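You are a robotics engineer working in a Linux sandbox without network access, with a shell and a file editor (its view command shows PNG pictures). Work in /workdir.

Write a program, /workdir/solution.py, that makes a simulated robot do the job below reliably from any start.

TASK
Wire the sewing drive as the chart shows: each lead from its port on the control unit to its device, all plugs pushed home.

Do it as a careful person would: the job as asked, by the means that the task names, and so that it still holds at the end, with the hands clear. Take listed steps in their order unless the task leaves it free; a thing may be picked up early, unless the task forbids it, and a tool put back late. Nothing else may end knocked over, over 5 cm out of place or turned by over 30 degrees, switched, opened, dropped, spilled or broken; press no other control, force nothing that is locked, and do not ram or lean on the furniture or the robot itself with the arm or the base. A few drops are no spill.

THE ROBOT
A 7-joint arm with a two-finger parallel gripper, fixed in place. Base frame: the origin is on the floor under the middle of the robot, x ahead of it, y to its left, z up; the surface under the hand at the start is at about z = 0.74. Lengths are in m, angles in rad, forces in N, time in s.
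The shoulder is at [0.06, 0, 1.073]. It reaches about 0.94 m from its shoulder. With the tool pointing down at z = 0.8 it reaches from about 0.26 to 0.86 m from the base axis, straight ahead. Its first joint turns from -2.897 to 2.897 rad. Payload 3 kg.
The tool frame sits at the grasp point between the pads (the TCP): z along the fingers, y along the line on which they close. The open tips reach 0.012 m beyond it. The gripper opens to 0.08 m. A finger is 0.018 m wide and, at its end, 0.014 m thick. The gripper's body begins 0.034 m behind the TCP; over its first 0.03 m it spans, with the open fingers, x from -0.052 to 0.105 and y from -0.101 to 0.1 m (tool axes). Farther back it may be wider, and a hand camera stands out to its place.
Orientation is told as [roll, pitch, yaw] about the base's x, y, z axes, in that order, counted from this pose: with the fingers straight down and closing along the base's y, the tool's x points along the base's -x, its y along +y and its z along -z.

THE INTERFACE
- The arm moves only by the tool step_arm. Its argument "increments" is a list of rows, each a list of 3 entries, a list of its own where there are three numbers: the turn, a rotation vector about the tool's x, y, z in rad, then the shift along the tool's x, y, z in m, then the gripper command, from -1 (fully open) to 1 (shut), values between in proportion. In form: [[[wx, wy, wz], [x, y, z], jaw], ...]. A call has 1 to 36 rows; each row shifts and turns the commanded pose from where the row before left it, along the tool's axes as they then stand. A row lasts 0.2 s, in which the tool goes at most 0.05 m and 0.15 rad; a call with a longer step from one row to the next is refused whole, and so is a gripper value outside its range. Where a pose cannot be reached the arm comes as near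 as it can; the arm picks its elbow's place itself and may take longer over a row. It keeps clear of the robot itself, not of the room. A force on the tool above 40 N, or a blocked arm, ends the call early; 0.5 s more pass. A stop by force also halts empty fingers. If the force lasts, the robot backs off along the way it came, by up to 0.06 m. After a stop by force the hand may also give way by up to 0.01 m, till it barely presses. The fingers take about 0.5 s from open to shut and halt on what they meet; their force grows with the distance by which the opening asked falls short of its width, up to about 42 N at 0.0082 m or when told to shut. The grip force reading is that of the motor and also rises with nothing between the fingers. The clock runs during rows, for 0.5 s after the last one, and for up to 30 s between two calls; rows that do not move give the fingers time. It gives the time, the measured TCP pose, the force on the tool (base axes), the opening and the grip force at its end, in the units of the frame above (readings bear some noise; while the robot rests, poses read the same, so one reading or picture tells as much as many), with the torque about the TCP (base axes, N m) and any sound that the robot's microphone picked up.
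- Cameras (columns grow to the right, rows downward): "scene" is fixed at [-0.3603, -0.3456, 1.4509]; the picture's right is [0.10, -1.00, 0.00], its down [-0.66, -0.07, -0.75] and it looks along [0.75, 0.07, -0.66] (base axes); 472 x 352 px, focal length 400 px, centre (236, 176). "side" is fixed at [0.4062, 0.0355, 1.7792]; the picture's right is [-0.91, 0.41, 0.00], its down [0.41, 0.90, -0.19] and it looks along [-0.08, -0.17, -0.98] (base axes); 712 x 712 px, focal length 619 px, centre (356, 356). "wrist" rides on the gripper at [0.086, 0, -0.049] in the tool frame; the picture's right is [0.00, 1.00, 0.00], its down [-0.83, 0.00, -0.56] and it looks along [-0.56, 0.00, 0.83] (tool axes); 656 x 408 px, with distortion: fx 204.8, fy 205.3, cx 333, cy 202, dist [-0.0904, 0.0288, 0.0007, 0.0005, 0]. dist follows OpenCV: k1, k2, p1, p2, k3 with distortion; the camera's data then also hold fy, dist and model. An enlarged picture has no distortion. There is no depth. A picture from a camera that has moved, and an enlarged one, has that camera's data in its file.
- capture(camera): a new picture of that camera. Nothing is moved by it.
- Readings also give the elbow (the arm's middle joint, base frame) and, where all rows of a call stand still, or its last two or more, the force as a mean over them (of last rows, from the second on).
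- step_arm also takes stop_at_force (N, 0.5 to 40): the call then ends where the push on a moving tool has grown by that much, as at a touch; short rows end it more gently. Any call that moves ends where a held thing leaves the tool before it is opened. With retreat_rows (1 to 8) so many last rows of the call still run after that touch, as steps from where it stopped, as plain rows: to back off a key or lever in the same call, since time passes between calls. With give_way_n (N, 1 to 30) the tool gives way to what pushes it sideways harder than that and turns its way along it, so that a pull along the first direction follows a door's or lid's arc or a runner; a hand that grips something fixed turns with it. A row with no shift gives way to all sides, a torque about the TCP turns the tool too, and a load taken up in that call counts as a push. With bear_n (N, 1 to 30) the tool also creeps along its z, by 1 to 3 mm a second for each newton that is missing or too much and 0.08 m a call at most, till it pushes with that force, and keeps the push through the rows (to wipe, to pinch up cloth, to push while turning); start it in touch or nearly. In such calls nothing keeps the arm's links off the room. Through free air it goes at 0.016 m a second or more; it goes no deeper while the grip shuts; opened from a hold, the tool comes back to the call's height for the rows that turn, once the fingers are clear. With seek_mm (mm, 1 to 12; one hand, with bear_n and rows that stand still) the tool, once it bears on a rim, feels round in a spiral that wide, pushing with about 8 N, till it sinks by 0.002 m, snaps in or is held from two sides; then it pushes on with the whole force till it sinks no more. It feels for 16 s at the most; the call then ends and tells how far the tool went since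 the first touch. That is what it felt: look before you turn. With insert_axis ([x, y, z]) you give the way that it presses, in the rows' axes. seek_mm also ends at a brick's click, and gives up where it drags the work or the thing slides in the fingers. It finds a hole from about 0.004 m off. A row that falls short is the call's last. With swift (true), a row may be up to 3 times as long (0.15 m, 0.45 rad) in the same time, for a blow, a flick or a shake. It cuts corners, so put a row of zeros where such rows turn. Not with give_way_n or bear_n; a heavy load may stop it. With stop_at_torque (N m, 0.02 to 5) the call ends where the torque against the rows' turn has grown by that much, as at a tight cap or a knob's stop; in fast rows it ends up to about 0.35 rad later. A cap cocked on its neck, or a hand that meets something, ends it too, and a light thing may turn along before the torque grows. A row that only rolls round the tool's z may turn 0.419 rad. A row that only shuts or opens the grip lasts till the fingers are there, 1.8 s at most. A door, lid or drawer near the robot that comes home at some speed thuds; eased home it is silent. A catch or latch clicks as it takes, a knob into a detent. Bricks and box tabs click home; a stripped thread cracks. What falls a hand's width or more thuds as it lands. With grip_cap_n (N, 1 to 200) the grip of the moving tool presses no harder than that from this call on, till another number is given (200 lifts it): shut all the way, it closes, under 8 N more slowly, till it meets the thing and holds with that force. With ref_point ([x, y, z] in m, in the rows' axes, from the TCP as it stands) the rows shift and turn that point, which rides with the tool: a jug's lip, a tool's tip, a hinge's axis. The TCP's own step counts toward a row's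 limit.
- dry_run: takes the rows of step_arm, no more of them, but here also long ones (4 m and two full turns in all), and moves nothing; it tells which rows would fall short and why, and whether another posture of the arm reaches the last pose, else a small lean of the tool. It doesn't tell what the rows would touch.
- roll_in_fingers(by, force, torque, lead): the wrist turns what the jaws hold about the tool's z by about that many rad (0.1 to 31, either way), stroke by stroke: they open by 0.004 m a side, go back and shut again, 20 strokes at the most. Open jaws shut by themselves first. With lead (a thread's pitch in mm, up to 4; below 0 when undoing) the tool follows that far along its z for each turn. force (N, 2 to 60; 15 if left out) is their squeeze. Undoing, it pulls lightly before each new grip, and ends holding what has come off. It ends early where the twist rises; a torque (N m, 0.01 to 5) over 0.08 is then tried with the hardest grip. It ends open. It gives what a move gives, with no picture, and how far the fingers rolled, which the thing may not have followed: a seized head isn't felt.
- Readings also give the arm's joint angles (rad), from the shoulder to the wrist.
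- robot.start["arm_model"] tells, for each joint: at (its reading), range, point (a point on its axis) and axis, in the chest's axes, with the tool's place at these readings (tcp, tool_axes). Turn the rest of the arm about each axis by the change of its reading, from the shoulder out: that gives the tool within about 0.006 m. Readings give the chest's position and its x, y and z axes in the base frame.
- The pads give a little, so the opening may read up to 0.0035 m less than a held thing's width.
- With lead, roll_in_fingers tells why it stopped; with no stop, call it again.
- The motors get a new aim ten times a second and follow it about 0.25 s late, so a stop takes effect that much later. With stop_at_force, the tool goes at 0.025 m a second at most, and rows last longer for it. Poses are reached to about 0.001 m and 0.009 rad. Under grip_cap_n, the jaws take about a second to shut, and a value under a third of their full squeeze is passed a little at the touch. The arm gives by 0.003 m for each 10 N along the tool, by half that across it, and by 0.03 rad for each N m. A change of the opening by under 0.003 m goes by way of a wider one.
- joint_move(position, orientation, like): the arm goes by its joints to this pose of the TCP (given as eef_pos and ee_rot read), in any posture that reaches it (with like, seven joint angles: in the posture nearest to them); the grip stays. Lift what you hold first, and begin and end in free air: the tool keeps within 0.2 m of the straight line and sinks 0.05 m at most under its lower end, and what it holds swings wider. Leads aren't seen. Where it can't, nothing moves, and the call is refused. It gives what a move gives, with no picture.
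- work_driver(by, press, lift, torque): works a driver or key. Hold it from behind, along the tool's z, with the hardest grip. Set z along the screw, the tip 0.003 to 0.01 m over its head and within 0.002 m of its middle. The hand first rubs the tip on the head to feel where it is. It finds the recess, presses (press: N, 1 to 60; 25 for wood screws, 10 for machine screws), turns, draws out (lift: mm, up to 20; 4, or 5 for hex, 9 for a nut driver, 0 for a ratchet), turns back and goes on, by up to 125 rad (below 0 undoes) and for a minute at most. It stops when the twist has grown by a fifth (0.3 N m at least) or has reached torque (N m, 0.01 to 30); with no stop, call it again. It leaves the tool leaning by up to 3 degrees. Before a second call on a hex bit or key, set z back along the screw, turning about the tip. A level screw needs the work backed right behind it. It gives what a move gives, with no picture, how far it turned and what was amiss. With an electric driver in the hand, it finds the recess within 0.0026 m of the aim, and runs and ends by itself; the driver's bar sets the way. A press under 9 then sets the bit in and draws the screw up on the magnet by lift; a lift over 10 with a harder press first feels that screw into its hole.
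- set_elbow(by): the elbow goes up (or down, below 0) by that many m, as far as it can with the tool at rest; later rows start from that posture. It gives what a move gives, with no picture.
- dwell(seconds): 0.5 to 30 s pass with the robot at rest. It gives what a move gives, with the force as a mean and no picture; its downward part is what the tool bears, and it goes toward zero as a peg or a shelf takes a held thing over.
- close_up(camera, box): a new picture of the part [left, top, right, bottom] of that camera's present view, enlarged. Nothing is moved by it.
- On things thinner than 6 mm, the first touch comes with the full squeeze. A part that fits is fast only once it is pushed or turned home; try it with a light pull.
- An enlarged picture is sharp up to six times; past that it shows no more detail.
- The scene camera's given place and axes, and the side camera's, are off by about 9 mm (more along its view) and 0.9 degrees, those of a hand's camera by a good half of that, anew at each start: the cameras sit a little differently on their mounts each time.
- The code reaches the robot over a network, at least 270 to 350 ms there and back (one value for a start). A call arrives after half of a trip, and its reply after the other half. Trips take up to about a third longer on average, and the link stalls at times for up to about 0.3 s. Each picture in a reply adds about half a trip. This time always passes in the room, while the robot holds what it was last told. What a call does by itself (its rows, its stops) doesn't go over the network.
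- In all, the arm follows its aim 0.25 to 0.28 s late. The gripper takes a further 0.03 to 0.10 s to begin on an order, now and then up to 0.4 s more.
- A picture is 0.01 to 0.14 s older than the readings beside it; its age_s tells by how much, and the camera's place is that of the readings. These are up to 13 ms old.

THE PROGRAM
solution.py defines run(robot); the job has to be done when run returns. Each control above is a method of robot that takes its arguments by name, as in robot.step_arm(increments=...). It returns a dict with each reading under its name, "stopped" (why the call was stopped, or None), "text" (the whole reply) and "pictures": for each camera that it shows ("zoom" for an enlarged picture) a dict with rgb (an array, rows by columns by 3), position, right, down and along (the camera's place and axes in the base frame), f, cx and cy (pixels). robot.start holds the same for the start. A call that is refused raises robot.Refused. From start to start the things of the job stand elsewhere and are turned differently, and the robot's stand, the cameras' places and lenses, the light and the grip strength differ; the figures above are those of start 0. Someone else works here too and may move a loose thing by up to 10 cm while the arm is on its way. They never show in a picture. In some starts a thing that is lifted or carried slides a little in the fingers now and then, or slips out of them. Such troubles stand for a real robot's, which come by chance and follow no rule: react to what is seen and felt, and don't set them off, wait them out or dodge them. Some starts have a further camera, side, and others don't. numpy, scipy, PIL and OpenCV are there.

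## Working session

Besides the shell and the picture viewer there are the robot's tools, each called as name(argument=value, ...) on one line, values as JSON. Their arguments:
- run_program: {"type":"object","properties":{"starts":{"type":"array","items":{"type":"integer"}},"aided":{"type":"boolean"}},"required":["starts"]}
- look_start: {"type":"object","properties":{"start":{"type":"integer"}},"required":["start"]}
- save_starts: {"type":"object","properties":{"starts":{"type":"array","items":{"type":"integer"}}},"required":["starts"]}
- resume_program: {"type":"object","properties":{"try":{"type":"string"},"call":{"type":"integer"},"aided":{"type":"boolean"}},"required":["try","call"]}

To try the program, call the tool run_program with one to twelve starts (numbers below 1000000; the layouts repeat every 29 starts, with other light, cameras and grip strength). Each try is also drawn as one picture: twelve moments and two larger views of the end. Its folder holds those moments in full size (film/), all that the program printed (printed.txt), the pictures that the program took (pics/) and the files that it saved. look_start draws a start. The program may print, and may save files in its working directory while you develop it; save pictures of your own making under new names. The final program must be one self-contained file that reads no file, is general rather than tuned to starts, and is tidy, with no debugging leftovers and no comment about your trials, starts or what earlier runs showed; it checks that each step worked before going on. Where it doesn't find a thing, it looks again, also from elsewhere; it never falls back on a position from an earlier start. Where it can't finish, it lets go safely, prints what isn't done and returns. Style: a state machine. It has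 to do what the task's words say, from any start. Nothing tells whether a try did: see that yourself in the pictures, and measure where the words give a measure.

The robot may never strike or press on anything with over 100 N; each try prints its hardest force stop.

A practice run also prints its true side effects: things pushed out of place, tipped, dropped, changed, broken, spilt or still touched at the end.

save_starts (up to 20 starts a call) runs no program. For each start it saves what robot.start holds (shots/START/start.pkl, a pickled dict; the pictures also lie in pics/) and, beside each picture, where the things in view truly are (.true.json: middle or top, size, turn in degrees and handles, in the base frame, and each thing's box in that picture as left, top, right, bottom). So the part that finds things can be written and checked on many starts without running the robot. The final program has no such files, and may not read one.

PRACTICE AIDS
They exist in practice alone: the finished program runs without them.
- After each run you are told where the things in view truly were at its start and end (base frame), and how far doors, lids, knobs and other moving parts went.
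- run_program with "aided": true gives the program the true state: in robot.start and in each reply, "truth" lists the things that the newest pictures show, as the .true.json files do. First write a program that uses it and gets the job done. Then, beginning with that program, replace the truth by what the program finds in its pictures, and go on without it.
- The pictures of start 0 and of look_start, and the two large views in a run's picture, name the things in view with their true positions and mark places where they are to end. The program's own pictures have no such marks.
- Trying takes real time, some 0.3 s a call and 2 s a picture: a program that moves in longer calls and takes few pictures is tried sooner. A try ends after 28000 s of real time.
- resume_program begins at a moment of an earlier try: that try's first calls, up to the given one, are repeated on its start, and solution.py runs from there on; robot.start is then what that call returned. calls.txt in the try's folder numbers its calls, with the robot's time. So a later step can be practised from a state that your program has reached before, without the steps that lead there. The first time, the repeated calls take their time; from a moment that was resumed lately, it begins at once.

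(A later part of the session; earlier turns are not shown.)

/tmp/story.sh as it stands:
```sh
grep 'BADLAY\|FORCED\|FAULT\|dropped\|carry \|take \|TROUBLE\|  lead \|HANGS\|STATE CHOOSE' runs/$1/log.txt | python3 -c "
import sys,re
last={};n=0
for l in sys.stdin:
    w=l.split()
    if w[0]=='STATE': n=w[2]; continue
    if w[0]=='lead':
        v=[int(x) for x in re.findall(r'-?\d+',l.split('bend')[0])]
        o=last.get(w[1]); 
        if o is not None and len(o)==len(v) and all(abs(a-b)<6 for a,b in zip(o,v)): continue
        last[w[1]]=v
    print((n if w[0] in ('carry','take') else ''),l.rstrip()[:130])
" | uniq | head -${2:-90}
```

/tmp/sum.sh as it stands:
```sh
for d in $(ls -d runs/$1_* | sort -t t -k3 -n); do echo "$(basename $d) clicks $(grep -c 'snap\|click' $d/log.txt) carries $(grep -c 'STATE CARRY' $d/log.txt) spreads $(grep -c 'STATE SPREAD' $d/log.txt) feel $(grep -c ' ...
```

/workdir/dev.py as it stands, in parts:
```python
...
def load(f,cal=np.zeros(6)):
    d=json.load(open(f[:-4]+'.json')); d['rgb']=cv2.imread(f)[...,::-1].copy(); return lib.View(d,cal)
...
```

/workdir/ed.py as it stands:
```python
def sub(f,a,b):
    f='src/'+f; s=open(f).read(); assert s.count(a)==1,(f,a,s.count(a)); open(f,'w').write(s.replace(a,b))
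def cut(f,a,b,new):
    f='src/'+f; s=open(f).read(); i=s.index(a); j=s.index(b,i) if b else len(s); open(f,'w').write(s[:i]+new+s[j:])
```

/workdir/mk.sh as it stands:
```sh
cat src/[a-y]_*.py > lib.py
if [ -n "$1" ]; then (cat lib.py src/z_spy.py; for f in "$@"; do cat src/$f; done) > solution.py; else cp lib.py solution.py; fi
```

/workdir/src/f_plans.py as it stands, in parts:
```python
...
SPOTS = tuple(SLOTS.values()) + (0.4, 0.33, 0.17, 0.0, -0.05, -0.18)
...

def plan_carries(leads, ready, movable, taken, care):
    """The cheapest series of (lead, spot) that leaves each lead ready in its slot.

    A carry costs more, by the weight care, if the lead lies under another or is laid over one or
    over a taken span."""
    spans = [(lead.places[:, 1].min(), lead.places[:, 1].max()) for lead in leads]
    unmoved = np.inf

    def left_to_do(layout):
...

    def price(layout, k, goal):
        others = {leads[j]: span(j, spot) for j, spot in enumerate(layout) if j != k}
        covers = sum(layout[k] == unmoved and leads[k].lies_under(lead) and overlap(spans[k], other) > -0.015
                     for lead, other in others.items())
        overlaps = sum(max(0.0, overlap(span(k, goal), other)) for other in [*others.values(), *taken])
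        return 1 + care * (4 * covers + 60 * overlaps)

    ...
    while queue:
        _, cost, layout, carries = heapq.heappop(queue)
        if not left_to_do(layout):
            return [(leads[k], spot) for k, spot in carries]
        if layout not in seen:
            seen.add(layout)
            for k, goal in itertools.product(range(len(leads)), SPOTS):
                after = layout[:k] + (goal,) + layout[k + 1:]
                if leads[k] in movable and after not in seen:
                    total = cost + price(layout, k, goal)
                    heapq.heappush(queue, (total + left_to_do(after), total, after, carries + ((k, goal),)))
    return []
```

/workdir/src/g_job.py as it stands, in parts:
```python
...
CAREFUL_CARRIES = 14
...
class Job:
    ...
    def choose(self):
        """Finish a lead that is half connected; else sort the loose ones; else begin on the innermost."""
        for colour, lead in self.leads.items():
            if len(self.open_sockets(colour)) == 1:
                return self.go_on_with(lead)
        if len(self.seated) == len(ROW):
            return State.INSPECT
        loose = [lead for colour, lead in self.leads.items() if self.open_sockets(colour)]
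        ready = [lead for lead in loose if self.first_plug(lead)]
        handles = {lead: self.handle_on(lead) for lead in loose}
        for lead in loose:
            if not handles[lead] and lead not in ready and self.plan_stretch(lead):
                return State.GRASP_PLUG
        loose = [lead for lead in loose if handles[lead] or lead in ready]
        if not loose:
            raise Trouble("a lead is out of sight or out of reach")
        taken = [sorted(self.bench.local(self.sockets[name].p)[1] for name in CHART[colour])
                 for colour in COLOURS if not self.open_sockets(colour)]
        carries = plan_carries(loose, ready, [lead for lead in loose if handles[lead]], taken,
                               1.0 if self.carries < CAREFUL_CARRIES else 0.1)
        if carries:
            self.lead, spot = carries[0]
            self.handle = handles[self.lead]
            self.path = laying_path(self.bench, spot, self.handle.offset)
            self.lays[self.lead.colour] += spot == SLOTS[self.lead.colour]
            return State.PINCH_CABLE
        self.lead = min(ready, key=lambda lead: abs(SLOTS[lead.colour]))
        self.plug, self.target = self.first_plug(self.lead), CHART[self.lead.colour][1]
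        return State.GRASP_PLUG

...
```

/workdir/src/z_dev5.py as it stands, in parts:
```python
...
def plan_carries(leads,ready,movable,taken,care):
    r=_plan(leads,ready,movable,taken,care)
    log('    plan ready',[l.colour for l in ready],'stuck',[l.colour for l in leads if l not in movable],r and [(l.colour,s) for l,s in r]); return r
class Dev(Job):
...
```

```bash
cd /workdir; cat > /tmp/t2.py <<'EOF'
from ed import *
sub('f_plans.py','def plan_carries(leads, ready, movable, taken, care):','def plan_carries(leads, ready, handles, taken, care):')
sub('f_plans.py','''    def price(layout, k, goal):
''','''    def possible(layout, k, goal):
        """Only a lead that is pinched in the middle can be laid right at the bench's left end."""
        handle = handles[leads[k]]
        return handle and (goal < max(SPOTS) or layout[k] != unmoved or abs(handle.offset) < 0.015)

    def price(layout, k, goal):
''')
sub('f_plans.py','if leads[k] in movable and after not in seen:','if possible(layout, k, goal) and after not in seen:')
sub('g_job.py','''        carries = plan_carries(loose, ready, [lead for lead in loose if handles[lead]], taken,
                               1.0 if self.carries < CAREFUL_CARRIES else 0.1)
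''','''        carries = plan_carries(loose, ready, handles, taken, 1.0 if self.carries < CAREFUL_CARRIES else 0.1)
''')
sub('z_dev5.py','if l not in movable]','if not movable[l]]')
EOF
PYTHONPATH=. python3 /tmp/t2.py; sh mk.sh z_dev5.py
python3 - <<'EOF'
import json,glob
for s in range(29):
    f=glob.glob('/workdir/shots/%d/**/*.true.json'%s,recursive=True)
    ys=[]
    for x in f:
        d=json.load(open(x)); d=d if isinstance(d,list) else d.get('things',d)
        for t in d:
            if 'plug' in t['name']: ys.append(t.get('centre',t.get('middle'))[1])
    print(s,'R' if sum(ys)<0 else 'L',end='; ')
EOF
for d in runs/03[24]_*; do s=${d##*start}; echo -n "$((s%29)):$(grep -c 'STATE CARRY' $d/log.txt) "; done
```

```text
0 R; 1 L; 2 L; 3 L; 4 L; 5 L; 6 L; 7 L; 8 R; 9 L; 10 R; 11 L; 12 L; 13 L; 14 L; 15 L; 16 L; 17 L; 18 L; 19 L; 20 L; 21 R; 22 L; 23 L; 24 R; 25 R; 26 L; 27 L; 28 L; 0:7 1:8 2:7 3:6 4:6 5:7 6:6 7:6 8:7 9:6 10:10 11:6 12:8 13:7 14:6 15:5 16:6 17:6 18:6 19:6 20:6 21:16 22:6 23:7 
```

run_program(starts=[232,240,242,253,256,257,261,269,271,282,285,286], aided=true)

```text
start 232: the program ran to its end; ended at 807 s after 432 calls; force stops 0; side effects: none; picture: runs/035_start232/film.png
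truly, at the start (base frame, m): green lead middle [0.211, -0.243, 0.743]; green plug middle [0.317, -0.207, 0.748], turned -106.0 degrees; green plug middle [0.281, -0.332, 0.748], turned -106.0 degrees; yellow lead middle [0.423, -0.004, 0.743]; yellow plug middle [0.53, -0.038, 0.748], turned -144.0 degrees; yellow plug middle [0.425, -0.115, 0.748], turned -144.0 degrees; red lead middle [0.037, -0.31, 0.741]; red plug middle [0.143, -0.274, 0.748], turned -106.0 degrees; red plug middle [0.107, -0.399, 0.748], turned -106.0 degrees; blue lead middle [0.367, -0.049, 0.744]; blue plug middle [0.469, -0.097, 0.748], turned -150.0 degrees; blue plug middle [0.354, -0.16, 0.748], turned -151.0 degrees; wiring chart middle [0.61, -0.512, 0.873], turned -143.0 degrees
truly, at the end (base frame, m): green lead middle [0.472, -0.089, 0.767]; green plug middle [0.601, -0.071, 0.776], turned -135.0 degrees; green plug middle [0.454, -0.219, 0.776], turned -135.0 degrees; yellow lead middle [0.299, -0.255, 0.76]; yellow plug middle [0.421, -0.249, 0.776], turned -135.0 degrees; yellow plug middle [0.292, -0.377, 0.776], turned -135.0 degrees; red lead middle [0.404, -0.153, 0.76]; red plug middle [0.53, -0.142, 0.776], turned -135.0 degrees; red plug middle [0.391, -0.28, 0.775], turned -137.0 degrees; blue lead middle [0.232, -0.325, 0.765]; blue plug middle [0.359, -0.311, 0.777], turned -135.0 degrees; blue plug middle [0.218, -0.452, 0.776], turned -135.0 degrees; pink footbed middle [0.057, -0.516, 0.762], turned -135.0 degrees; heel strap middle [0.145, -0.626, 0.771], turned -135.0 degrees; cork midsole middle [-0.007, -0.58, 0.766], turned -135.0 degrees; sole board middle [-0.007, -0.58, 0.75], turned -135.0 degrees
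T 253 GRASP_PLUG something lies under the fingers
END 8 1 432

start 240: the program ran to its end; ended at 688 s after 387 calls; force stops 0; side effects: none; picture: runs/035_start240/film.png
truly, at the start (base frame, m): green lead middle [0.203, -0.249, 0.745]; green plug middle [0.302, -0.252, 0.748], turned -137.0 degrees; green plug middle [0.247, -0.362, 0.748], turned -129.0 degrees; yellow lead middle [0.394, -0.014, 0.743]; yellow plug middle [0.495, -0.062, 0.748], turned -151.0 degrees; yellow plug middle [0.381, -0.125, 0.748], turned -151.0 degrees; red lead middle [0.018, -0.482, 0.743]; red plug middle [0.131, -0.493, 0.748], turned -130.0 degrees; red plug middle [0.047, -0.592, 0.748], turned -130.0 degrees; blue lead middle [0.214, -0.256, 0.743]; blue plug middle [0.294, -0.333, 0.748], turned -169.0 degrees; blue plug middle [0.163, -0.358, 0.748], turned -173.0 degrees; pink footbed middle [-0.049, -0.622, 0.762], turned -135.0 degrees; cork midsole middle [-0.113, -0.686, 0.766], turned -135.0 degrees; sole board middle [-0.113, -0.686, 0.75], turned -135.0 degrees; heel strap middle [0.039, -0.732, 0.771], turned -135.0 degrees
truly, at the end (base frame, m): green lead middle [0.367, -0.196, 0.771]; green plug middle [0.347, -0.325, 0.776], turned 45.0 degrees; green plug middle [0.495, -0.177, 0.776], turned 45.0 degrees; yellow lead middle [0.192, -0.36, 0.766]; yellow plug middle [0.315, -0.355, 0.776], turned -135.0 degrees; yellow plug middle [0.186, -0.483, 0.776], turned -135.0 degrees; red lead middle [0.297, -0.26, 0.763]; red plug middle [0.424, -0.248, 0.776], turned -135.0 degrees; red plug middle [0.285, -0.387, 0.776], turned -135.0 degrees; blue lead middle [0.125, -0.432, 0.766]; blue plug middle [0.253, -0.417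, 0.776], turned -135.0 degrees; blue plug middle [0.112, -0.558, 0.776], turned -135.0 degrees; pink footbed middle [-0.049, -0.622, 0.762], turned -135.0 degrees; heel strap middle [0.039, -0.732, 0.771], turned -135.0 degrees; cork midsole middle [-0.113, -0.686, 0.766], turned -135.0 degrees; sole board middle [-0.113, -0.686, 0.75], turned -135.0 degrees
END 8 0 387

start 242: the program ran to its end; ended at 1065 s after 543 calls; force stops 0; side effects: none; picture: runs/035_start242/film.png
truly, at the start (base frame, m): green lead middle [0.235, -0.248, 0.745]; green plug middle [0.345, -0.28, 0.748], turned -141.0 degrees; green plug middle [0.238, -0.362, 0.748], turned -141.0 degrees; yellow lead middle [0.382, 0.036, 0.742]; yellow plug middle [0.49, 0.011, 0.748], turned -139.0 degrees; yellow plug middle [0.392, -0.075, 0.748], turned -139.0 degrees; red lead middle [0.054, -0.325, 0.743]; red plug middle [0.158, -0.37, 0.748], turned -148.0 degrees; red plug middle [0.047, -0.438, 0.748], turned -148.0 degrees; blue lead middle [0.276, -0.224, 0.743]; blue plug middle [0.387, -0.234, 0.748], turned -132.0 degrees; blue plug middle [0.301, -0.332, 0.748], turned -131.0 degrees
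truly, at the end (base frame, m): green lead middle [0.435, -0.017, 0.746]; green plug middle [0.451, -0.066, 0.748], turned 143.0 degrees; green plug middle [0.478, -0.101, 0.75], turned -111.0 degrees; yellow lead middle [0.176, -0.332, 0.752]; yellow plug middle [0.257, -0.412, 0.776], turned -137.0 degrees; yellow plug middle [0.227, -0.367, 0.748], turned -98.0 degrees; red lead middle [0.368, -0.189, 0.765]; red plug middle [0.495, -0.177, 0.776], turned -135.0 degrees; red plug middle [0.356, -0.316, 0.776], turned -135.0 degrees; blue lead middle [0.085, -0.374, 0.743]; blue plug middle [0.21, -0.386, 0.748], turned -121.0 degrees; blue plug middle [0.108, -0.46, 0.748], turned -105.0 degrees; pink footbed middle [0.021, -0.551, 0.762], turned -135.0 degrees; heel strap middle [0.109, -0.661, 0.771], turned -135.0 degrees; cork midsole middle [-0.043, -0.615, 0.766], turned -135.0 degrees; sole board middle [-0.042, -0.615, 0.75], turned -135.0 degrees
T 318 CHOOSE the free yellow plug cannot be taken
T 327 CHOOSE the free yellow plug cannot be taken
T 336 CHOOSE the free yellow plug cannot be taken
T 345 CHOOSE the free yellow plug cannot be taken
T 351 CHOOSE the free yellow plug cannot be taken
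T 357 CHOOSE the free yellow plug cannot be taken
T 437 PINCH_CABLE something lies under the fingers
T 473 PINCH_CABLE something lies under the fingers
T 503 PINCH_CABLE something lies under the fingers
T 522 PINCH_CABLE the yellow cable was missed
T 540 PINCH_CABLE something lies under the fingers
Not done: the green lead is not plugged into treadle.
Not done: the green lead is not plugged into A.
Not done: the yellow lead is not plugged into B.
Not done: the blue lead is not plugged into lift.
Not done: the blue lead is not plugged into D.
END 3 21 543

start 253: the program ran to its end; ended at 822 s after 450 calls; force stops 0; side effects: none; picture: runs/035_start253/film.png
truly, at the start (base frame, m): green lead middle [0.275, -0.149, 0.745]; green plug middle [0.348, -0.242, 0.748], turned -173.0 degrees; green plug middle [0.222, -0.24, 0.748], turned -169.0 degrees; yellow lead middle [0.394, -0.05, 0.743]; yellow plug middle [0.497, -0.009, 0.748], turned -104.0 degrees; yellow plug middle [0.466, -0.135, 0.748], turned -104.0 degrees; red lead middle [0.081, -0.267, 0.742]; red plug middle [0.17, -0.336, 0.748], turned -163.0 degrees; red plug middle [0.046, -0.375, 0.748], turned -163.0 degrees; blue lead middle [0.277, -0.163, 0.743]; blue plug middle [0.39, -0.169, 0.748], turned -131.0 degrees; blue plug middle [0.299, -0.274, 0.748], turned -131.0 degrees; pink footbed middle [-0.014, -0.587, 0.762], turned -135.0 degrees; cork midsole middle [-0.078, -0.651, 0.766], turned -135.0 degrees; sole board middle [-0.078, -0.651, 0.75], turned -135.0 degrees; heel strap middle [0.074, -0.696, 0.771], turned -135.0 degrees
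truly, at the end (base frame, m): green lead middle [0.404, -0.161, 0.761]; green plug middle [0.531, -0.142, 0.776], turned -135.0 degrees; green plug middle [0.383, -0.29, 0.776], turned -135.0 degrees; yellow lead middle [0.228, -0.325, 0.763]; yellow plug middle [0.35, -0.319, 0.776], turned -135.0 degrees; yellow plug middle [0.222, -0.448, 0.776], turned -135.0 degrees; red lead middle [0.334, -0.226, 0.758]; red plug middle [0.46, -0.213, 0.776], turned -135.0 degrees; red plug middle [0.321, -0.352, 0.776], turned -136.0 degrees; blue lead middle [0.163, -0.395, 0.766]; blue plug middle [0.288, -0.382, 0.776], turned -135.0 degrees; blue plug middle [0.148, -0.522, 0.776], turned -135.0 degrees; pink footbed middle [-0.014, -0.587, 0.762], turned -135.0 degrees; heel strap middle [0.074, -0.696, 0.771], turned -135.0 degrees; cork midsole middle [-0.078, -0.651, 0.766], turned -135.0 degrees; sole board middle [-0.078, -0.651, 0.75], turned -135.0 degrees
END 8 0 450

start 256: the program ran to its end; ended at 918 s after 485 calls; force stops 0; side effects: none; picture: runs/035_start256/film.png
truly, at the start (base frame, m): green lead middle [0.196, -0.195, 0.745]; green plug middle [0.301, -0.239, 0.748], turned -146.0 degrees; green plug middle [0.192, -0.307, 0.748], turned -147.0 degrees; yellow lead middle [0.378, -0.041, 0.743]; yellow plug middle [0.484, -0.077, 0.748], turned -144.0 degrees; yellow plug middle [0.378, -0.153, 0.748], turned -144.0 degrees; red lead middle [0.021, -0.378, 0.743]; red plug middle [0.134, -0.375, 0.748], turned -123.0 degrees; red plug middle [0.062, -0.484, 0.748], turned -123.0 degrees; blue lead middle [0.223, -0.184, 0.743]; blue plug middle [0.328, -0.205, 0.748], turned -139.0 degrees; blue plug middle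 [0.237, -0.299, 0.748], turned -140.0 degrees; wiring chart middle [0.583, -0.539, 0.873], turned -131.0 degrees
truly, at the end (base frame, m): green lead middle [0.366, -0.198, 0.761]; green plug middle [0.495, -0.177, 0.776], turned -135.0 degrees; green plug middle [0.348, -0.325, 0.776], turned -135.0 degrees; yellow lead middle [0.194, -0.36, 0.757]; yellow plug middle [0.315, -0.355, 0.776], turned -135.0 degrees; yellow plug middle [0.186, -0.483, 0.775], turned -136.0 degrees; red lead middle [0.297, -0.261, 0.758]; red plug middle [0.424, -0.248, 0.776], turned -134.0 degrees; red plug middle [0.285, -0.387, 0.776], turned -135.0 degrees; blue lead middle [0.128, -0.433, 0.758]; blue plug middle [0.253, -0.417, 0.776], turned -135.0 degrees; blue plug middle [0.112, -0.558, 0.776], turned -135.0 degrees; pink footbed middle [-0.049, -0.622, 0.762], turned -135.0 degrees; heel strap middle [0.039, -0.732, 0.771], turned -135.0 degrees; cork midsole middle [-0.113, -0.686, 0.766], turned -135.0 degrees; sole board middle [-0.113, -0.686, 0.75], turned -135.0 degrees
T 303 GRASP_PLUG something lies under the fingers
END 8 2 485

start 257: the program ran to its end; ended at 709 s after 382 calls; force stops 0; side effects: none; picture: runs/035_start257/film.png
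truly, at the start (base frame, m): green lead middle [0.171, -0.288, 0.743]; green plug middle [0.281, -0.314, 0.748], turned -138.0 degrees; green plug middle [0.185, -0.401, 0.748], turned -138.0 degrees; yellow lead middle [0.373, 0.012, 0.743]; yellow plug middle [0.475, -0.034, 0.748], turned -150.0 degrees; yellow plug middle [0.363, -0.099, 0.748], turned -150.0 degrees; red lead middle [0.108, -0.293, 0.744]; red plug middle [0.204, -0.351, 0.748], turned -157.0 degrees; red plug middle [0.085, -0.404, 0.748], turned -155.0 degrees; blue lead middle [0.307, -0.152, 0.743]; blue plug middle [0.421, -0.168, 0.748], turned -136.0 degrees; blue plug middle [0.327, -0.258, 0.748], turned -136.0 degrees
truly, at the end (base frame, m): green lead middle [0.401, -0.16, 0.768]; green plug middle [0.531, -0.142, 0.776], turned -135.0 degrees; green plug middle [0.383, -0.289, 0.777], turned -135.0 degrees; yellow lead middle [0.228, -0.324, 0.765]; yellow plug middle [0.35, -0.319, 0.777], turned -135.0 degrees; yellow plug middle [0.222, -0.448, 0.776], turned -135.0 degrees; red lead middle [0.334, -0.224, 0.761]; red plug middle [0.46, -0.213, 0.776], turned -135.0 degrees; red plug middle [0.32, -0.352, 0.776], turned -135.0 degrees; blue lead middle [0.158, -0.398, 0.767]; blue plug middle [0.288, -0.381, 0.777], turned -135.0 degrees; blue plug middle [0.148, -0.522, 0.776], turned -135.0 degrees; pink footbed middle [-0.014, -0.587, 0.762], turned -135.0 degrees; heel strap middle [0.074, -0.696, 0.771], turned -135.0 degrees; cork midsole middle [-0.078, -0.651, 0.766], turned -135.0 degrees; sole board middle [-0.078, -0.651, 0.75], turned -135.0 degrees
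END 8 0 382

start 261: the program ran to its end; ended at 706 s after 385 calls; force stops 0; side effects: none; picture: runs/035_start261/film.png
truly, at the start (base frame, m): green lead middle [0.211, -0.243, 0.743]; green plug middle [0.317, -0.207, 0.748], turned -106.0 degrees; green plug middle [0.281, -0.331, 0.748], turned -106.0 degrees; yellow lead middle [0.423, -0.004, 0.743]; yellow plug middle [0.53, -0.038, 0.748], turned -144.0 degrees; yellow plug middle [0.425, -0.115, 0.748], turned -144.0 degrees; red lead middle [0.037, -0.31, 0.741]; red plug middle [0.143, -0.274, 0.748], turned -106.0 degrees; red plug middle [0.107, -0.399, 0.748], turned -106.0 degrees; blue lead middle [0.367, -0.049, 0.744]; blue plug middle [0.469, -0.097, 0.748], turned -150.0 degrees; blue plug middle [0.354, -0.16, 0.748], turned -151.0 degrees; heel strap middle [0.145, -0.626, 0.771], turned -135.0 degrees; pink footbed middle [0.057, -0.516, 0.762], turned -135.0 degrees; cork midsole middle [-0.007, -0.58, 0.766], turned -135.0 degrees; instep strap middle [0.097, -0.695, 0.774], turned -135.0 degrees
truly, at the end (base frame, m): green lead middle [0.472, -0.089, 0.767]; green plug middle [0.601, -0.071, 0.776], turned -135.0 degrees; green plug middle [0.454, -0.219, 0.776], turned -135.0 degrees; yellow lead middle [0.298, -0.254, 0.764]; yellow plug middle [0.421, -0.249, 0.776], turned -135.0 degrees; yellow plug middle [0.293, -0.377, 0.776], turned -135.0 degrees; red lead middle [0.403, -0.153, 0.764]; red plug middle [0.531, -0.142, 0.776], turned -135.0 degrees; red plug middle [0.391, -0.281, 0.776], turned -135.0 degrees; blue lead middle [0.232, -0.324, 0.766]; blue plug middle [0.359, -0.311, 0.776], turned -135.0 degrees; blue plug middle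 [0.218, -0.452, 0.776], turned -135.0 degrees; pink footbed middle [0.057, -0.516, 0.762], turned -135.0 degrees; heel strap middle [0.145, -0.626, 0.771], turned -135.0 degrees; cork midsole middle [-0.007, -0.58, 0.766], turned -135.0 degrees; sole board middle [-0.007, -0.58, 0.75], turned -135.0 degrees
END 8 0 385

start 269: the program ran to its end; ended at 730 s after 400 calls; force stops 0; side effects: none; picture: runs/035_start269/film.png
truly, at the start (base frame, m): green lead middle [0.203, -0.249, 0.745]; green plug middle [0.302, -0.252, 0.748], turned -137.0 degrees; green plug middle [0.247, -0.362, 0.748], turned -129.0 degrees; yellow lead middle [0.394, -0.014, 0.743]; yellow plug middle [0.495, -0.062, 0.748], turned -151.0 degrees; yellow plug middle [0.381, -0.125, 0.748], turned -151.0 degrees; red lead middle [0.018, -0.482, 0.743]; red plug middle [0.131, -0.493, 0.748], turned -130.0 degrees; red plug middle [0.047, -0.592, 0.748], turned -130.0 degrees; blue lead middle [0.214, -0.256, 0.743]; blue plug middle [0.294, -0.333, 0.748], turned -169.0 degrees; blue plug middle [0.163, -0.358, 0.748], turned -173.0 degrees
truly, at the end (base frame, m): green lead middle [0.366, -0.195, 0.774]; green plug middle [0.348, -0.325, 0.776], turned 45.0 degrees; green plug middle [0.495, -0.177, 0.776], turned 45.0 degrees; yellow lead middle [0.192, -0.36, 0.764]; yellow plug middle [0.315, -0.355, 0.776], turned -135.0 degrees; yellow plug middle [0.187, -0.483, 0.776], turned -135.0 degrees; red lead middle [0.297, -0.26, 0.763]; red plug middle [0.425, -0.248, 0.776], turned -135.0 degrees; red plug middle [0.285, -0.387, 0.776], turned -136.0 degrees; blue lead middle [0.125, -0.431, 0.767]; blue plug middle [0.253, -0.417, 0.776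], turned -135.0 degrees; blue plug middle [0.112, -0.558, 0.776], turned -135.0 degrees; pink footbed middle [-0.049, -0.622, 0.762], turned -135.0 degrees; heel strap middle [0.039, -0.732, 0.771], turned -135.0 degrees; cork midsole middle [-0.113, -0.686, 0.766], turned -135.0 degrees; sole board middle [-0.113, -0.686, 0.75], turned -135.0 degrees
END 8 0 400

start 271: the program ran to its end; ended at 959 s after 511 calls; force stops 0; side effects: none; picture: runs/035_start271/film.png
truly, at the start (base frame, m): green lead middle [0.235, -0.248, 0.745]; green plug middle [0.345, -0.28, 0.748], turned -141.0 degrees; green plug middle [0.238, -0.362, 0.748], turned -141.0 degrees; yellow lead middle [0.382, 0.036, 0.742]; yellow plug middle [0.49, 0.011, 0.748], turned -139.0 degrees; yellow plug middle [0.392, -0.075, 0.748], turned -139.0 degrees; red lead middle [0.054, -0.325, 0.743]; red plug middle [0.158, -0.37, 0.748], turned -148.0 degrees; red plug middle [0.047, -0.438, 0.748], turned -148.0 degrees; blue lead middle [0.276, -0.224, 0.743]; blue plug middle [0.387, -0.234, 0.748], turned -132.0 degrees; blue plug middle [0.301, -0.332, 0.748], turned -131.0 degrees; wiring chart middle [0.649, -0.451, 0.873], turned -123.0 degrees
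truly, at the end (base frame, m): green lead middle [0.437, -0.124, 0.765]; green plug middle [0.566, -0.107, 0.776], turned -135.0 degrees; green plug middle [0.418, -0.254, 0.776], turned -135.0 degrees; yellow lead middle [0.264, -0.289, 0.761]; yellow plug middle [0.386, -0.284, 0.777], turned -135.0 degrees; yellow plug middle [0.257, -0.412, 0.775], turned -136.0 degrees; red lead middle [0.366, -0.191, 0.763]; red plug middle [0.495, -0.177, 0.776], turned -134.0 degrees; red plug middle [0.355, -0.316, 0.776], turned -134.0 degrees; blue lead middle [0.199, -0.359, 0.764]; blue plug middle [0.323, -0.346, 0.777], turned -135.0 degrees; blue plug middle [0.183, -0.487, 0.776], turned -135.0 degrees; pink footbed middle [0.021, -0.551, 0.762], turned -135.0 degrees; heel strap middle [0.109, -0.661, 0.771], turned -135.0 degrees; cork midsole middle [-0.043, -0.615, 0.766], turned -135.0 degrees; sole board middle [-0.043, -0.615, 0.75], turned -135.0 degrees
T 270 GRASP_PLUG something lies under the fingers
T 442 CHECK_PLUG no plug is seen in C
END 8 2 511

start 282: the program ran to its end; ended at 877 s after 473 calls; force stops 0; side effects: none; picture: runs/035_start282/film.png
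truly, at the start (base frame, m): green lead middle [0.275, -0.149, 0.745]; green plug middle [0.348, -0.242, 0.748], turned -173.0 degrees; green plug middle [0.222, -0.24, 0.748], turned -169.0 degrees; yellow lead middle [0.394, -0.05, 0.743]; yellow plug middle [0.497, -0.009, 0.748], turned -104.0 degrees; yellow plug middle [0.466, -0.135, 0.748], turned -104.0 degrees; red lead middle [0.081, -0.267, 0.742]; red plug middle [0.17, -0.336, 0.748], turned -163.0 degrees; red plug middle [0.046, -0.375, 0.748], turned -163.0 degrees; blue lead middle [0.277, -0.163, 0.743]; blue plug middle [0.39, -0.169, 0.748], turned -131.0 degrees; blue plug middle [0.299, -0.274, 0.748], turned -131.0 degrees; wiring chart middle [0.476, -0.636, 0.873], turned -135.0 degrees
truly, at the end (base frame, m): green lead middle [0.403, -0.161, 0.761]; green plug middle [0.531, -0.142, 0.776], turned -135.0 degrees; green plug middle [0.383, -0.29, 0.776], turned -135.0 degrees; yellow lead middle [0.228, -0.324, 0.764]; yellow plug middle [0.35, -0.319, 0.777], turned -135.0 degrees; yellow plug middle [0.222, -0.448, 0.776], turned -135.0 degrees; red lead middle [0.334, -0.226, 0.759]; red plug middle [0.46, -0.212, 0.776], turned -136.0 degrees; red plug middle [0.321, -0.352, 0.776], turned -135.0 degrees; blue lead middle [0.163, -0.395, 0.766]; blue plug middle [0.288, -0.382, 0.776], turned -135.0 degrees; blue plug middle [0.148, -0.522, 0.776], turned -135.0 degrees; pink footbed middle [-0.014, -0.587, 0.762], turned -135.0 degrees; heel strap middle [0.074, -0.696, 0.771], turned -135.0 degrees; cork midsole middle [-0.078, -0.651, 0.766], turned -135.0 degrees; sole board middle [-0.078, -0.651, 0.75], turned -135.0 degrees
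T 379 GRASP_PLUG something lies under the fingers
END 8 2 473

start 285: the program ran to its end; ended at 838 s after 463 calls; force stops 0; side effects: none; picture: runs/035_start285/film.png
truly, at the start (base frame, m): green lead middle [0.196, -0.195, 0.745]; green plug middle [0.301, -0.239, 0.748], turned -146.0 degrees; green plug middle [0.192, -0.307, 0.748], turned -147.0 degrees; yellow lead middle [0.378, -0.041, 0.743]; yellow plug middle [0.484, -0.077, 0.748], turned -144.0 degrees; yellow plug middle [0.378, -0.153, 0.748], turned -144.0 degrees; red lead middle [0.021, -0.378, 0.743]; red plug middle [0.134, -0.375, 0.748], turned -123.0 degrees; red plug middle [0.062, -0.484, 0.748], turned -123.0 degrees; blue lead middle [0.223, -0.184, 0.743]; blue plug middle [0.328, -0.205, 0.748], turned -139.0 degrees; blue plug middle [0.237, -0.299, 0.748], turned -140.0 degrees; wiring chart middle [0.583, -0.539, 0.873], turned -131.0 degrees
truly, at the end (base frame, m): green lead middle [0.365, -0.197, 0.762]; green plug middle [0.495, -0.177, 0.776], turned -135.0 degrees; green plug middle [0.348, -0.325, 0.776], turned -135.0 degrees; yellow lead middle [0.194, -0.36, 0.76]; yellow plug middle [0.315, -0.355, 0.776], turned -135.0 degrees; yellow plug middle [0.186, -0.483, 0.776], turned -135.0 degrees; red lead middle [0.298, -0.26, 0.759]; red plug middle [0.425, -0.248, 0.776], turned -135.0 degrees; red plug middle [0.285, -0.387, 0.776], turned -135.0 degrees; blue lead middle [0.128, -0.431, 0.761]; blue plug middle [0.253, -0.417, 0.776], turned -135.0 degrees; blue plug middle [0.112, -0.558, 0.776], turned -135.0 degrees; pink footbed middle [-0.049, -0.622, 0.762], turned -135.0 degrees; heel strap middle [0.039, -0.732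, 0.771], turned -135.0 degrees; cork midsole middle [-0.113, -0.686, 0.766], turned -135.0 degrees; sole board middle [-0.113, -0.686, 0.75], turned -135.0 degrees
T 369 GRASP_PLUG something lies under the fingers
END 8 2 463

start 286: the program ran to its end; ended at 797 s after 440 calls; force stops 0; side effects: none; picture: runs/035_start286/film.png
truly, at the start (base frame, m): green lead middle [0.171, -0.288, 0.743]; green plug middle [0.281, -0.314, 0.748], turned -138.0 degrees; green plug middle [0.185, -0.401, 0.748], turned -138.0 degrees; yellow lead middle [0.373, 0.012, 0.743]; yellow plug middle [0.475, -0.034, 0.748], turned -150.0 degrees; yellow plug middle [0.363, -0.099, 0.748], turned -150.0 degrees; red lead middle [0.108, -0.293, 0.744]; red plug middle [0.204, -0.351, 0.748], turned -157.0 degrees; red plug middle [0.085, -0.404, 0.748], turned -155.0 degrees; blue lead middle [0.307, -0.152, 0.743]; blue plug middle [0.421, -0.168, 0.748], turned -136.0 degrees; blue plug middle [0.327, -0.258, 0.748], turned -136.0 degrees
truly, at the end (base frame, m): green lead middle [0.402, -0.161, 0.77]; green plug middle [0.383, -0.29, 0.776], turned 45.0 degrees; green plug middle [0.531, -0.142, 0.776], turned 45.0 degrees; yellow lead middle [0.228, -0.325, 0.762]; yellow plug middle [0.35, -0.319, 0.776], turned -135.0 degrees; yellow plug middle [0.222, -0.448, 0.776], turned -135.0 degrees; red lead middle [0.334, -0.224, 0.761]; red plug middle [0.46, -0.212, 0.776], turned -135.0 degrees; red plug middle [0.32, -0.352, 0.776], turned -135.0 degrees; blue lead middle [0.158, -0.399, 0.765]; blue plug middle [0.288, -0.382, 0.776], turned -135.0 degrees; blue plug middle [0.147, -0.522, 0.776], turned -135.0 degrees; pink footbed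 middle [-0.014, -0.587, 0.762], turned -135.0 degrees; heel strap middle [0.074, -0.696, 0.771], turned -135.0 degrees; cork midsole middle [-0.078, -0.651, 0.766], turned -135.0 degrees; sole board middle [-0.078, -0.651, 0.75], turned -135.0 degrees
END 8 0 440
```

```bash
cd /workdir; sh /tmp/sum.sh 035 | grep start | cut -c1-110; sh /tmp/story.sh 035_start242 200 | cut -c1-130
```

```text
035_start232 clicks 8 carries 8 spreads 1 feel 1 leant 0 refused 0 END 8 troubles 1 calls 432
035_start240 clicks 8 carries 6 spreads 1 feel 0 leant 0 refused 0 END 8 troubles 0 calls 387
035_start242 clicks 3 carries 10 spreads 4 feel 0 leant 0 refused 0 END 3 troubles 21 calls 543
035_start253 clicks 8 carries 9 spreads 1 feel 1 leant 0 refused 0 END 8 troubles 0 calls 450
035_start256 clicks 8 carries 8 spreads 2 feel 3 leant 0 refused 0 END 8 troubles 2 calls 485
035_start257 clicks 8 carries 7 spreads 0 feel 5 leant 0 refused 0 END 8 troubles 0 calls 382
035_start261 clicks 8 carries 7 spreads 0 feel 1 leant 0 refused 0 END 8 troubles 0 calls 385
035_start269 clicks 8 carries 7 spreads 1 feel 0 leant 0 refused 0 END 8 troubles 0 calls 400
035_start271 clicks 9 carries 8 spreads 2 feel 3 leant 0 refused 0 END 8 troubles 2 calls 511
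035_start282 clicks 8 carries 9 spreads 1 feel 3 leant 0 refused 0 END 8 troubles 2 calls 473
035_start285 clicks 8 carries 8 spreads 2 feel 0 leant 0 refused 0 END 8 troubles 2 calls 463
035_start286 clicks 8 carries 9 spreads 1 feel 0 leant 0 refused 0 END 8 troubles 0 calls 440
     lead green [(-49, -3, -7), (-66, -137, -6)] bend [-193.0, -54.0] len 284 {}
     lead yellow [(-151, 305, -3), (-159, 175, -3)] bend [-292.0, 248.0] len 280 {}
     lead red [(-117, -199, -13), (-147, -325, -13)] bend [-263.0, -231.0] len 288 {}
     lead blue [(-49, 59, 3), (-41, -72, 1)] bend [-179.0, -15.0] len 286 {'green': 4}
20     carry yellow [-0.215  0.4    0.025] handle [-0.292  0.248] 80 s -0.0
     lead yellow [(-78, 452, -6), (-74, 360, 11)] bend [-218.0, 400.0] len 286 {}
39     carry green [-0.194  0.212  0.025] handle [-0.18 -0.1 ] 131 s -0.05
     lead green [(-58, 330, 7), (-89, 207, 33)] bend [-203.0, 262.0] len 286 {}
59     carry green [-0.215  0.255  0.025] handle [-0.203  0.262] 75 s 0.0
     lead green [(-124, 228, -84), (-81, 218, 23)] bend [-218.0, 252.0] len 276 {}
79     carry blue [-0.202 -0.141  0.025] handle [-0.168 -0.052] 122 s -0.039
     lead blue [(-79, -25, 2), (-91, -143, 30)] bend [-213.0, -98.0] len 286 {}
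99     carry red [-0.215  0.082  0.025] handle [-0.262 -0.229] 71 s 0.002
     lead red [(-84, 118, -12), (-79, 45, 15)] bend [-221.0, 78.0] len 286 {}
120     carry blue [-0.192 -0.294  0.025] handle [-0.201 -0.147] 129 s -0.052
     lead blue [(-68, -164, 8), (-88, -299, 30)] bend [-202.0, -243.0] len 286 {}
140     carry yellow [-0.215 -0.105  0.025] handle [-0.218  0.4  ] 92 s 0.0
     lead yellow [(-78, -55, -9), (-77, -146, 8)] bend [-220.0, -101.0] len 284 {}
162     carry yellow [-0.195 -0.147  0.025] handle [-0.198 -0.142] 142 s -0.048
     lead yellow [(-70, -22, 8), (-88, -150, 27)] bend [-211.0, -96.0] len 284 {}
181     take red motor [-83. 118.   8.]
     lead red [(-76, 48, -6)] bend [-166.0, 156.0] len 356 {}
209     take red C [-76.  48.   8.]
235     carry yellow [-0.173 -0.051  0.025] handle [-0.167 -0.04 ] 29 s 0.074
     lead yellow [(-88, -8, 22), (-91, -188, 10)] bend [-214.0, -112.0] len 286 {}
254     carry yellow [-0.2   -0.142  0.025] handle [-0.206 -0.153] 115 s -0.041
     lead yellow [(-59, -73, -18), (-93, -145, 31)] bend [-208.0, -95.0] len 286 {}
273     take yellow lamp [-59. -73.   8.]
     lead yellow [(-95, -148, 46)] bend [-163.0, -187.0] len 202 {}
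     lead blue [(-66, -167, 16), (-88, -299, 30)] bend [-205.0, -250.0] len 284 {'yellow': 13}
298     carry yellow [-0.202 -0.131  0.025] handle [-0.194 -0.164] 108 s 0.042
     lead yellow [(-92, -159, 30)] bend [-169.0, -135.0] len 198 {}
 TROUBLE CHOOSE the free yellow plug cannot be taken
366     carry yellow [-0.205 -0.134  0.025] handle [-0.204 -0.163] 119 s 0.042
     lead yellow [(-83, -155, 36)] bend [-171.0, -144.0] len 190 {}
 TROUBLE CHOOSE the free yellow plug cannot be taken
392     carry yellow [-0.199 -0.136  0.025] handle [-0.202 -0.171] 129 s 0.036
412     carry yellow [-0.201 -0.139  0.025] handle [-0.201 -0.168] 124 s 0.036
431     carry yellow [-0.196 -0.132  0.025] handle [-0.2   -0.164] 123 s 0.036
 TROUBLE PINCH_CABLE something lies under the fingers
 TROUBLE CHOOSE the free yellow plug cannot be taken
     lead yellow [(-77, -154, 35)] bend [-171.0, -143.0] len 186 {}
 TROUBLE CHOOSE the free yellow plug cannot be taken
467     carry yellow [-0.2   -0.14   0.025] handle [-0.199 -0.165] 134 s 0.034
 TROUBLE PINCH_CABLE something lies under the fingers
 TROUBLE CHOOSE the free yellow plug cannot be taken
497     carry yellow [-0.195 -0.136  0.025] handle [-0.198 -0.166] 132 s 0.032
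 TROUBLE PINCH_CABLE something lies under the fingers
 TROUBLE CHOOSE the free yellow plug cannot be taken
515     carry yellow [-0.199 -0.142  0.025] handle [-0.198 -0.167] 124 s 0.032
 TROUBLE PINCH_CABLE the yellow cable was missed
     lead yellow [(-70, -149, 37)] bend [-170.0, -146.0] len 182 {}
 TROUBLE CHOOSE the free yellow plug cannot be taken
534     carry yellow [-0.178 -0.155  0.025] handle [-0.176 -0.182] 157 s 0.006
 TROUBLE PINCH_CABLE something lies under the fingers
```

```bash
cd /workdir; for s in 232 256 271 282 285; do echo == $s; sh /tmp/story.sh 035_start$s 200 | sed 's/ bend.*len/ len/; s/ 0.025\]/]/; s/ {}//; s/  */ /g' | tail -n +5 | tr '\n' ';' | sed 's/; *\([0-9]\)/\n\1/g; s/; TROUBLE/\n TROUBLE/g' | cut -c1-190; echo; done
```

```text
== 232
20 carry red [-0.215 0.4 ] handle [-0.279 -0.311] 112 s 0.002; lead red [(-78, 440, -12), (-72, 350, 5)] len 286
41 carry blue [-0.215 -0.249 ] handle [-0.237 0.139] 72 s 0.001; lead blue [(-80, -200, -7), (-77, -288, 10)] len 286
61 carry yellow [-0.215 0.08 ] handle [-0.235 0.204] 73 s -0.0; lead yellow [(-80, 130, -6), (-75, 38, 13)] len 286
80 carry green [-0.207 0.227 ] handle [-0.188 -0.167] 150 s -0.03; lead green [(-68, 328, 5), (-87, 216, 27)] len 286
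100 carry green [-0.215 0.255 ] handle [-0.212 0.26 ] 79 s 0.0; lead green [(-75, 291, -15), (-76, 229, 25)] len 284
119 carry yellow [-0.21 -0.082 ] handle [-0.213 0.099] 66 s 0.024; lead yellow [(-89, -64, -22), (-66, -165, -4)] len 286
138 carry yellow [-0.189 -0.151 ] handle [-0.181 -0.15 ] 150 s -0.055; lead yellow [(-55, -48, -12), (-90, -148, 29)] len 286
157 carry red [-0.215 0.081 ] handle [-0.215 0.398] 88 s 0.001; lead red [(-82, 128, -6), (-75, 38, 9)] len 286
176 take red motor [-82. 128. 8.]; lead red [(-72, 41, -9)] len 356
197 take red C [-72. 41. 8.]
220 take yellow lamp [ -90. -148. 8.]; lead yellow [(-56, -49, -11)] len 354
248 take yellow B [-56. -49. 8.]
 TROUBLE GRASP_PLUG something lies under the fingers
259 carry yellow [-0.185 -0.06 ] handle [-0.117 -0.039] -2 s 0.124; lead yellow [(-149, -12, 49)] len 346
278 take yellow B [-149. -12. 8.]
299 take blue lift [ -77. -288. 8.]; lead blue [(-73, -191, -20)] len 360
326 take blue D [ -73. -191. 8.]
355 take green treadle [-75. 291. 8.]; lead green [(-76, 226, 44)] len 358
383 take green A [-76. 226. 8.];

== 256
20 carry yellow [-0.215 0.256 ] handle [-0.239 0.296] 73 s 0.001; lead yellow [(-81, 300, -11), (-78, 195, 4)] len 284
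39 carry red [-0.215 0.4 ] handle [-0.249 -0.21 ] 97 s 0.001; lead red [(-76, 435, -12), (-74, 356, 9)] len 284
60 carry yellow [-0.215 -0.098 ] handle [-0.219 0.258] 81 s 0.007; lead yellow [(-78, -64, -17), (-72, -147, 9)] len 286
83 carry green [-0.13 0.31 ] handle [-0.166 0.106] -11 s 0.116; lead green [(-75, 323, 11), (-78, 97, -21)] len 286
102 carry green [-0.215 0.255 ] handle [-0.187 0.211] 83 s 0.0; lead green [(-95, 264, -52), (-74, 211, 10)] len 284
121 carry blue [-0.141 -0.305 ] handle [-0.177 0.015] 176 s -0.105; lead yellow [(-78, -64, -17), (-71, -150, 2)] len 286 {'blue': 5}; lead blue [(-87, -132, 8), (-77, -318, -6)] len 288
140 carry red [-0.215 0.08 ] handle [-0.215 0.398] 90 s -0.0; lead red [(-80, 127, -7), (-83, 43, 13)] len 286
159 carry blue [-0.215 -0.251 ] handle [-0.2 -0.225] 98 s -0.001; lead yellow [(-78, -64, -17), (-72, -152, 10)] len 286; lead blue [(-76, -203, -7), (-91, -283, 35)] len 286
178 take red motor [-80. 127. 8.]; lead red [(-80, 47, -9)] len 354
202 take red C [-80. 47. 8.]
227 take yellow lamp [ -72. -152. 8.]; lead yellow [(-75, -63, -12)] len 354
251 take yellow B [-75. -63. 8.]
273 take blue lift [ -91. -283. 8.]; lead blue [(-58, -190, -30)] len 362
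297 take blue D [ -58. -190. 8.]
 TROUBLE GRASP_PLUG something lies under the fingers
309 carry blue [-0.186 -0.165 ] handle [-0.117 -0.163] -18 s 0.124; lead blue [(-143, -121, 47)] len 346
328 take blue D [-143. -121. 8.]
356 take green treadle [-94. 263. 8.]; lead green [(-57, 198, 35)] len 356
384 carry green [-0.193 0.186 ] handle [-0.123 0.166] 5 s 0.11; lead green [(-144, 129, -45)] len 346
403 take green A [-144. 129. 8.];

== 271
20 carry yellow [-0.215 0.4 ] handle [-0.292 0.247] 79 s 0.0; lead yellow [(-74, 441, -13), (-77, 349, 7)] len 284
40 carry green [-0.196 0.213 ] handle [-0.181 -0.1 ] 128 s -0.048; lead green [(-48, 295, -11), (-90, 198, 28)] len 284
60 carry blue [-0.203 -0.139 ] handle [-0.17 -0.051] 120 s -0.036; lead blue [(-73, -42, -10), (-92, -146, 27)] len 286
80 carry red [-0.215 0.086 ] handle [-0.262 -0.226] 69 s 0.006; lead red [(-79, 115, -12), (-77, 40, 10)] len 288
100 carry blue [-0.193 -0.294 ] handle [-0.203 -0.148] 126 s -0.051; lead blue [(-80, -159, 10), (-90, -304, 29)] len 284
120 carry blue [-0.215 -0.25 ] handle [-0.208 -0.246] 86 s -0.0; lead blue [(-79, -202, -10), (-83, -282, 31)] len 284
139 carry yellow [-0.215 -0.106 ] handle [-0.217 0.398] 86 s -0.001; lead yellow [(-74, -53, -7), (-81, -162, 3)] len 286
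160 carry yellow [-0.196 -0.147 ] handle [-0.202 -0.144] 135 s -0.047; lead yellow [(-47, -52, -1), (-92, -146, 32)] len 284
179 take red motor [-79. 116. 8.]; lead red [(-74, 42, -8)] len 354
207 take red C [-74. 42. 8.]
237 take yellow lamp [ -92. -147. 8.]; lead yellow [(-48, -52, -8)] len 360
265 take yellow B [-48. -52. 8.]
 TROUBLE GRASP_PLUG something lies under the fingers
276 carry yellow [-0.185 -0.06 ] handle [-0.113 -0.045] -1 s 0.124; lead yellow [(-149, -9, 52)] len 348
296 take yellow B [-149. -9. 8.]
323 take blue lift [ -83. -282. 8.]; lead blue [(-70, -192, -35)] len 364
351 take blue D [ -70. -192. 8.]
380 take green treadle [-48. 295. 8.]; lead green [(-90, 196, 36)] len 354
408 take green A [-90. 196. 8.]
 TROUBLE CHECK_PLUG no plug is seen in C; lead red [(-8, -27, -3)] len 384 {'green': 3, 'yellow': 5}
448 carry red [-0.207 0.12 ] handle [-0.116 0.025] -67 s 0.07; lead red [(-113, 55, -25)] len 352 {'green': 2}
468 take red C [-113. 55. 8.];

== 282
20 carry yellow [-0.215 0.4 ] handle [-0.216 0.218] 115 s -0.0; lead yellow [(-82, 444, -11), (-77, 361, 13)] len 286
40 carry green [-0.151 0.31 ] handle [-0.136 0.125] -30 s 0.095; lead green [(-77, 331, 11), (-115, 135, -16)] len 284
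59 carry green [-0.215 0.255 ] handle [-0.215 0.246] 72 s -0.0; lead green [(-88, 297, -24), (-75, 218, 13)] len 284; lead blue [(-98, 162, 2), (-84, 18, -2)] len 286
77 carry red [-0.144 -0.05 ] handle [-0.195 -0.084] -26 s 0.102; lead red [(-80, -34, 8), (-106, -255, -28)] len 288
97 carry red [-0.215 -0.106 ] handle [-0.203 -0.134] 76 s -0.001; lead red [(-91, -63, -29), (-82, -148, 8)] len 288
116 carry blue [-0.163 -0.195 ] handle [-0.187 0.151] 23 s 0.083; lead blue [(-79, -168, 15), (-75, -349, -4)] len 288
137 carry red [-0.21 0.058 ] handle [-0.217 -0.121] 112 s -0.023; lead red [(-95, 136, -21), (-88, 44, 21)] len 286
158 carry blue [-0.215 -0.249 ] handle [-0.198 -0.267] 84 s 0.001; lead blue [(-92, -211, -27), (-80, -289, 14)] len 288
176 carry yellow [-0.215 -0.105 ] handle [-0.22 0.398] 91 s 0.0; lead yellow [(-77, -57, -10), (-81, -155, 6)] len 286
196 take red motor [-95. 136. 8.]; lead red [(-82, 43, -3)] len 354
226 take red C [-82. 43. 8.]
249 take yellow lamp [ -81. -155. 8.]; lead yellow [(-75, -55, -5)] len 356
277 take yellow B [-75. -55. 8.]
298 take blue lift [ -80. -289. 8.]; lead blue [(-91, -208, -38)] len 360
323 take blue D [ -91. -208. 8.]
346 take green treadle [-87. 297. 8.]; lead green [(-56, 204, 30)] len 358
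374 take green A [-56. 204. 8.]
 TROUBLE GRASP_PLUG something lies under the fingers
385 carry green [-0.187 0.178 ] handle [-0.115 0.178] 14 s 0.12; lead green [(-146, 128, -44)] len 348
404 take green A [-146. 128. 8.];

== 285
20 carry yellow [-0.215 0.254 ] handle [-0.24 0.295] 77 s -0.001; lead yellow [(-84, 306, -7), (-80, 220, 21)] len 286
38 carry red [-0.215 0.4 ] handle [-0.249 -0.21 ] 98 s 0.001; lead red [(-77, 437, -12), (-72, 360, 10)] len 286
59 carry yellow [-0.214 -0.097 ] handle [-0.22 0.259] 80 s 0.008; lead yellow [(-82, -57, -14), (-71, -146, 7)] len 286
79 carry green [-0.13 0.31 ] handle [-0.165 0.106] -11 s 0.116; lead green [(-80, 333, 9), (-105, 114, -31)] len 286
97 carry green [-0.215 0.26 ] handle [-0.209 0.241] 76 s 0.005; lead green [(-88, 289, -31), (-73, 209, 7)] len 284
117 carry blue [-0.137 -0.305 ] handle [-0.175 0.016] 174 s -0.11; lead blue [(-74, -125, 9), (-78, -317, -7)] len 288
137 carry red [-0.215 0.079 ] handle [-0.215 0.397] 93 s -0.001; lead red [(-80, 124, -7), (-75, 41, 9)] len 286
157 carry blue [-0.215 -0.249 ] handle [-0.194 -0.216] 91 s 0.001; lead blue [(-78, -197, -5), (-94, -270, 45)] len 284
176 take red motor [-80. 124. 8.]; lead red [(-74, 43, -9)] len 356
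197 take red C [-74. 43. 8.]
220 take yellow lamp [ -71. -150. 8.]; lead yellow [(-80, -55, -5)] len 356
241 take yellow B [-80. -55. 8.]
269 take blue lift [ -94. -270. 8.]; lead blue [(-58, -182, -28)] len 362
292 carry blue [-0.189 -0.17 ] handle [-0.126 -0.156] -8 s 0.118; lead blue [(-141, -116, 46)] len 348
311 take blue D [-141. -116. 8.]
336 take green treadle [-88. 289. 8.]; lead green [(-59, 199, 31)] len 356
364 take green A [-59. 199. 8.]
 TROUBLE GRASP_PLUG something lies under the fingers
375 carry green [-0.192 0.184 ] handle [-0.126 0.17 ] 5 s 0.112; lead green [(-148, 131, -47)] len 346
394 take green A [-148. 131. 8.];
```

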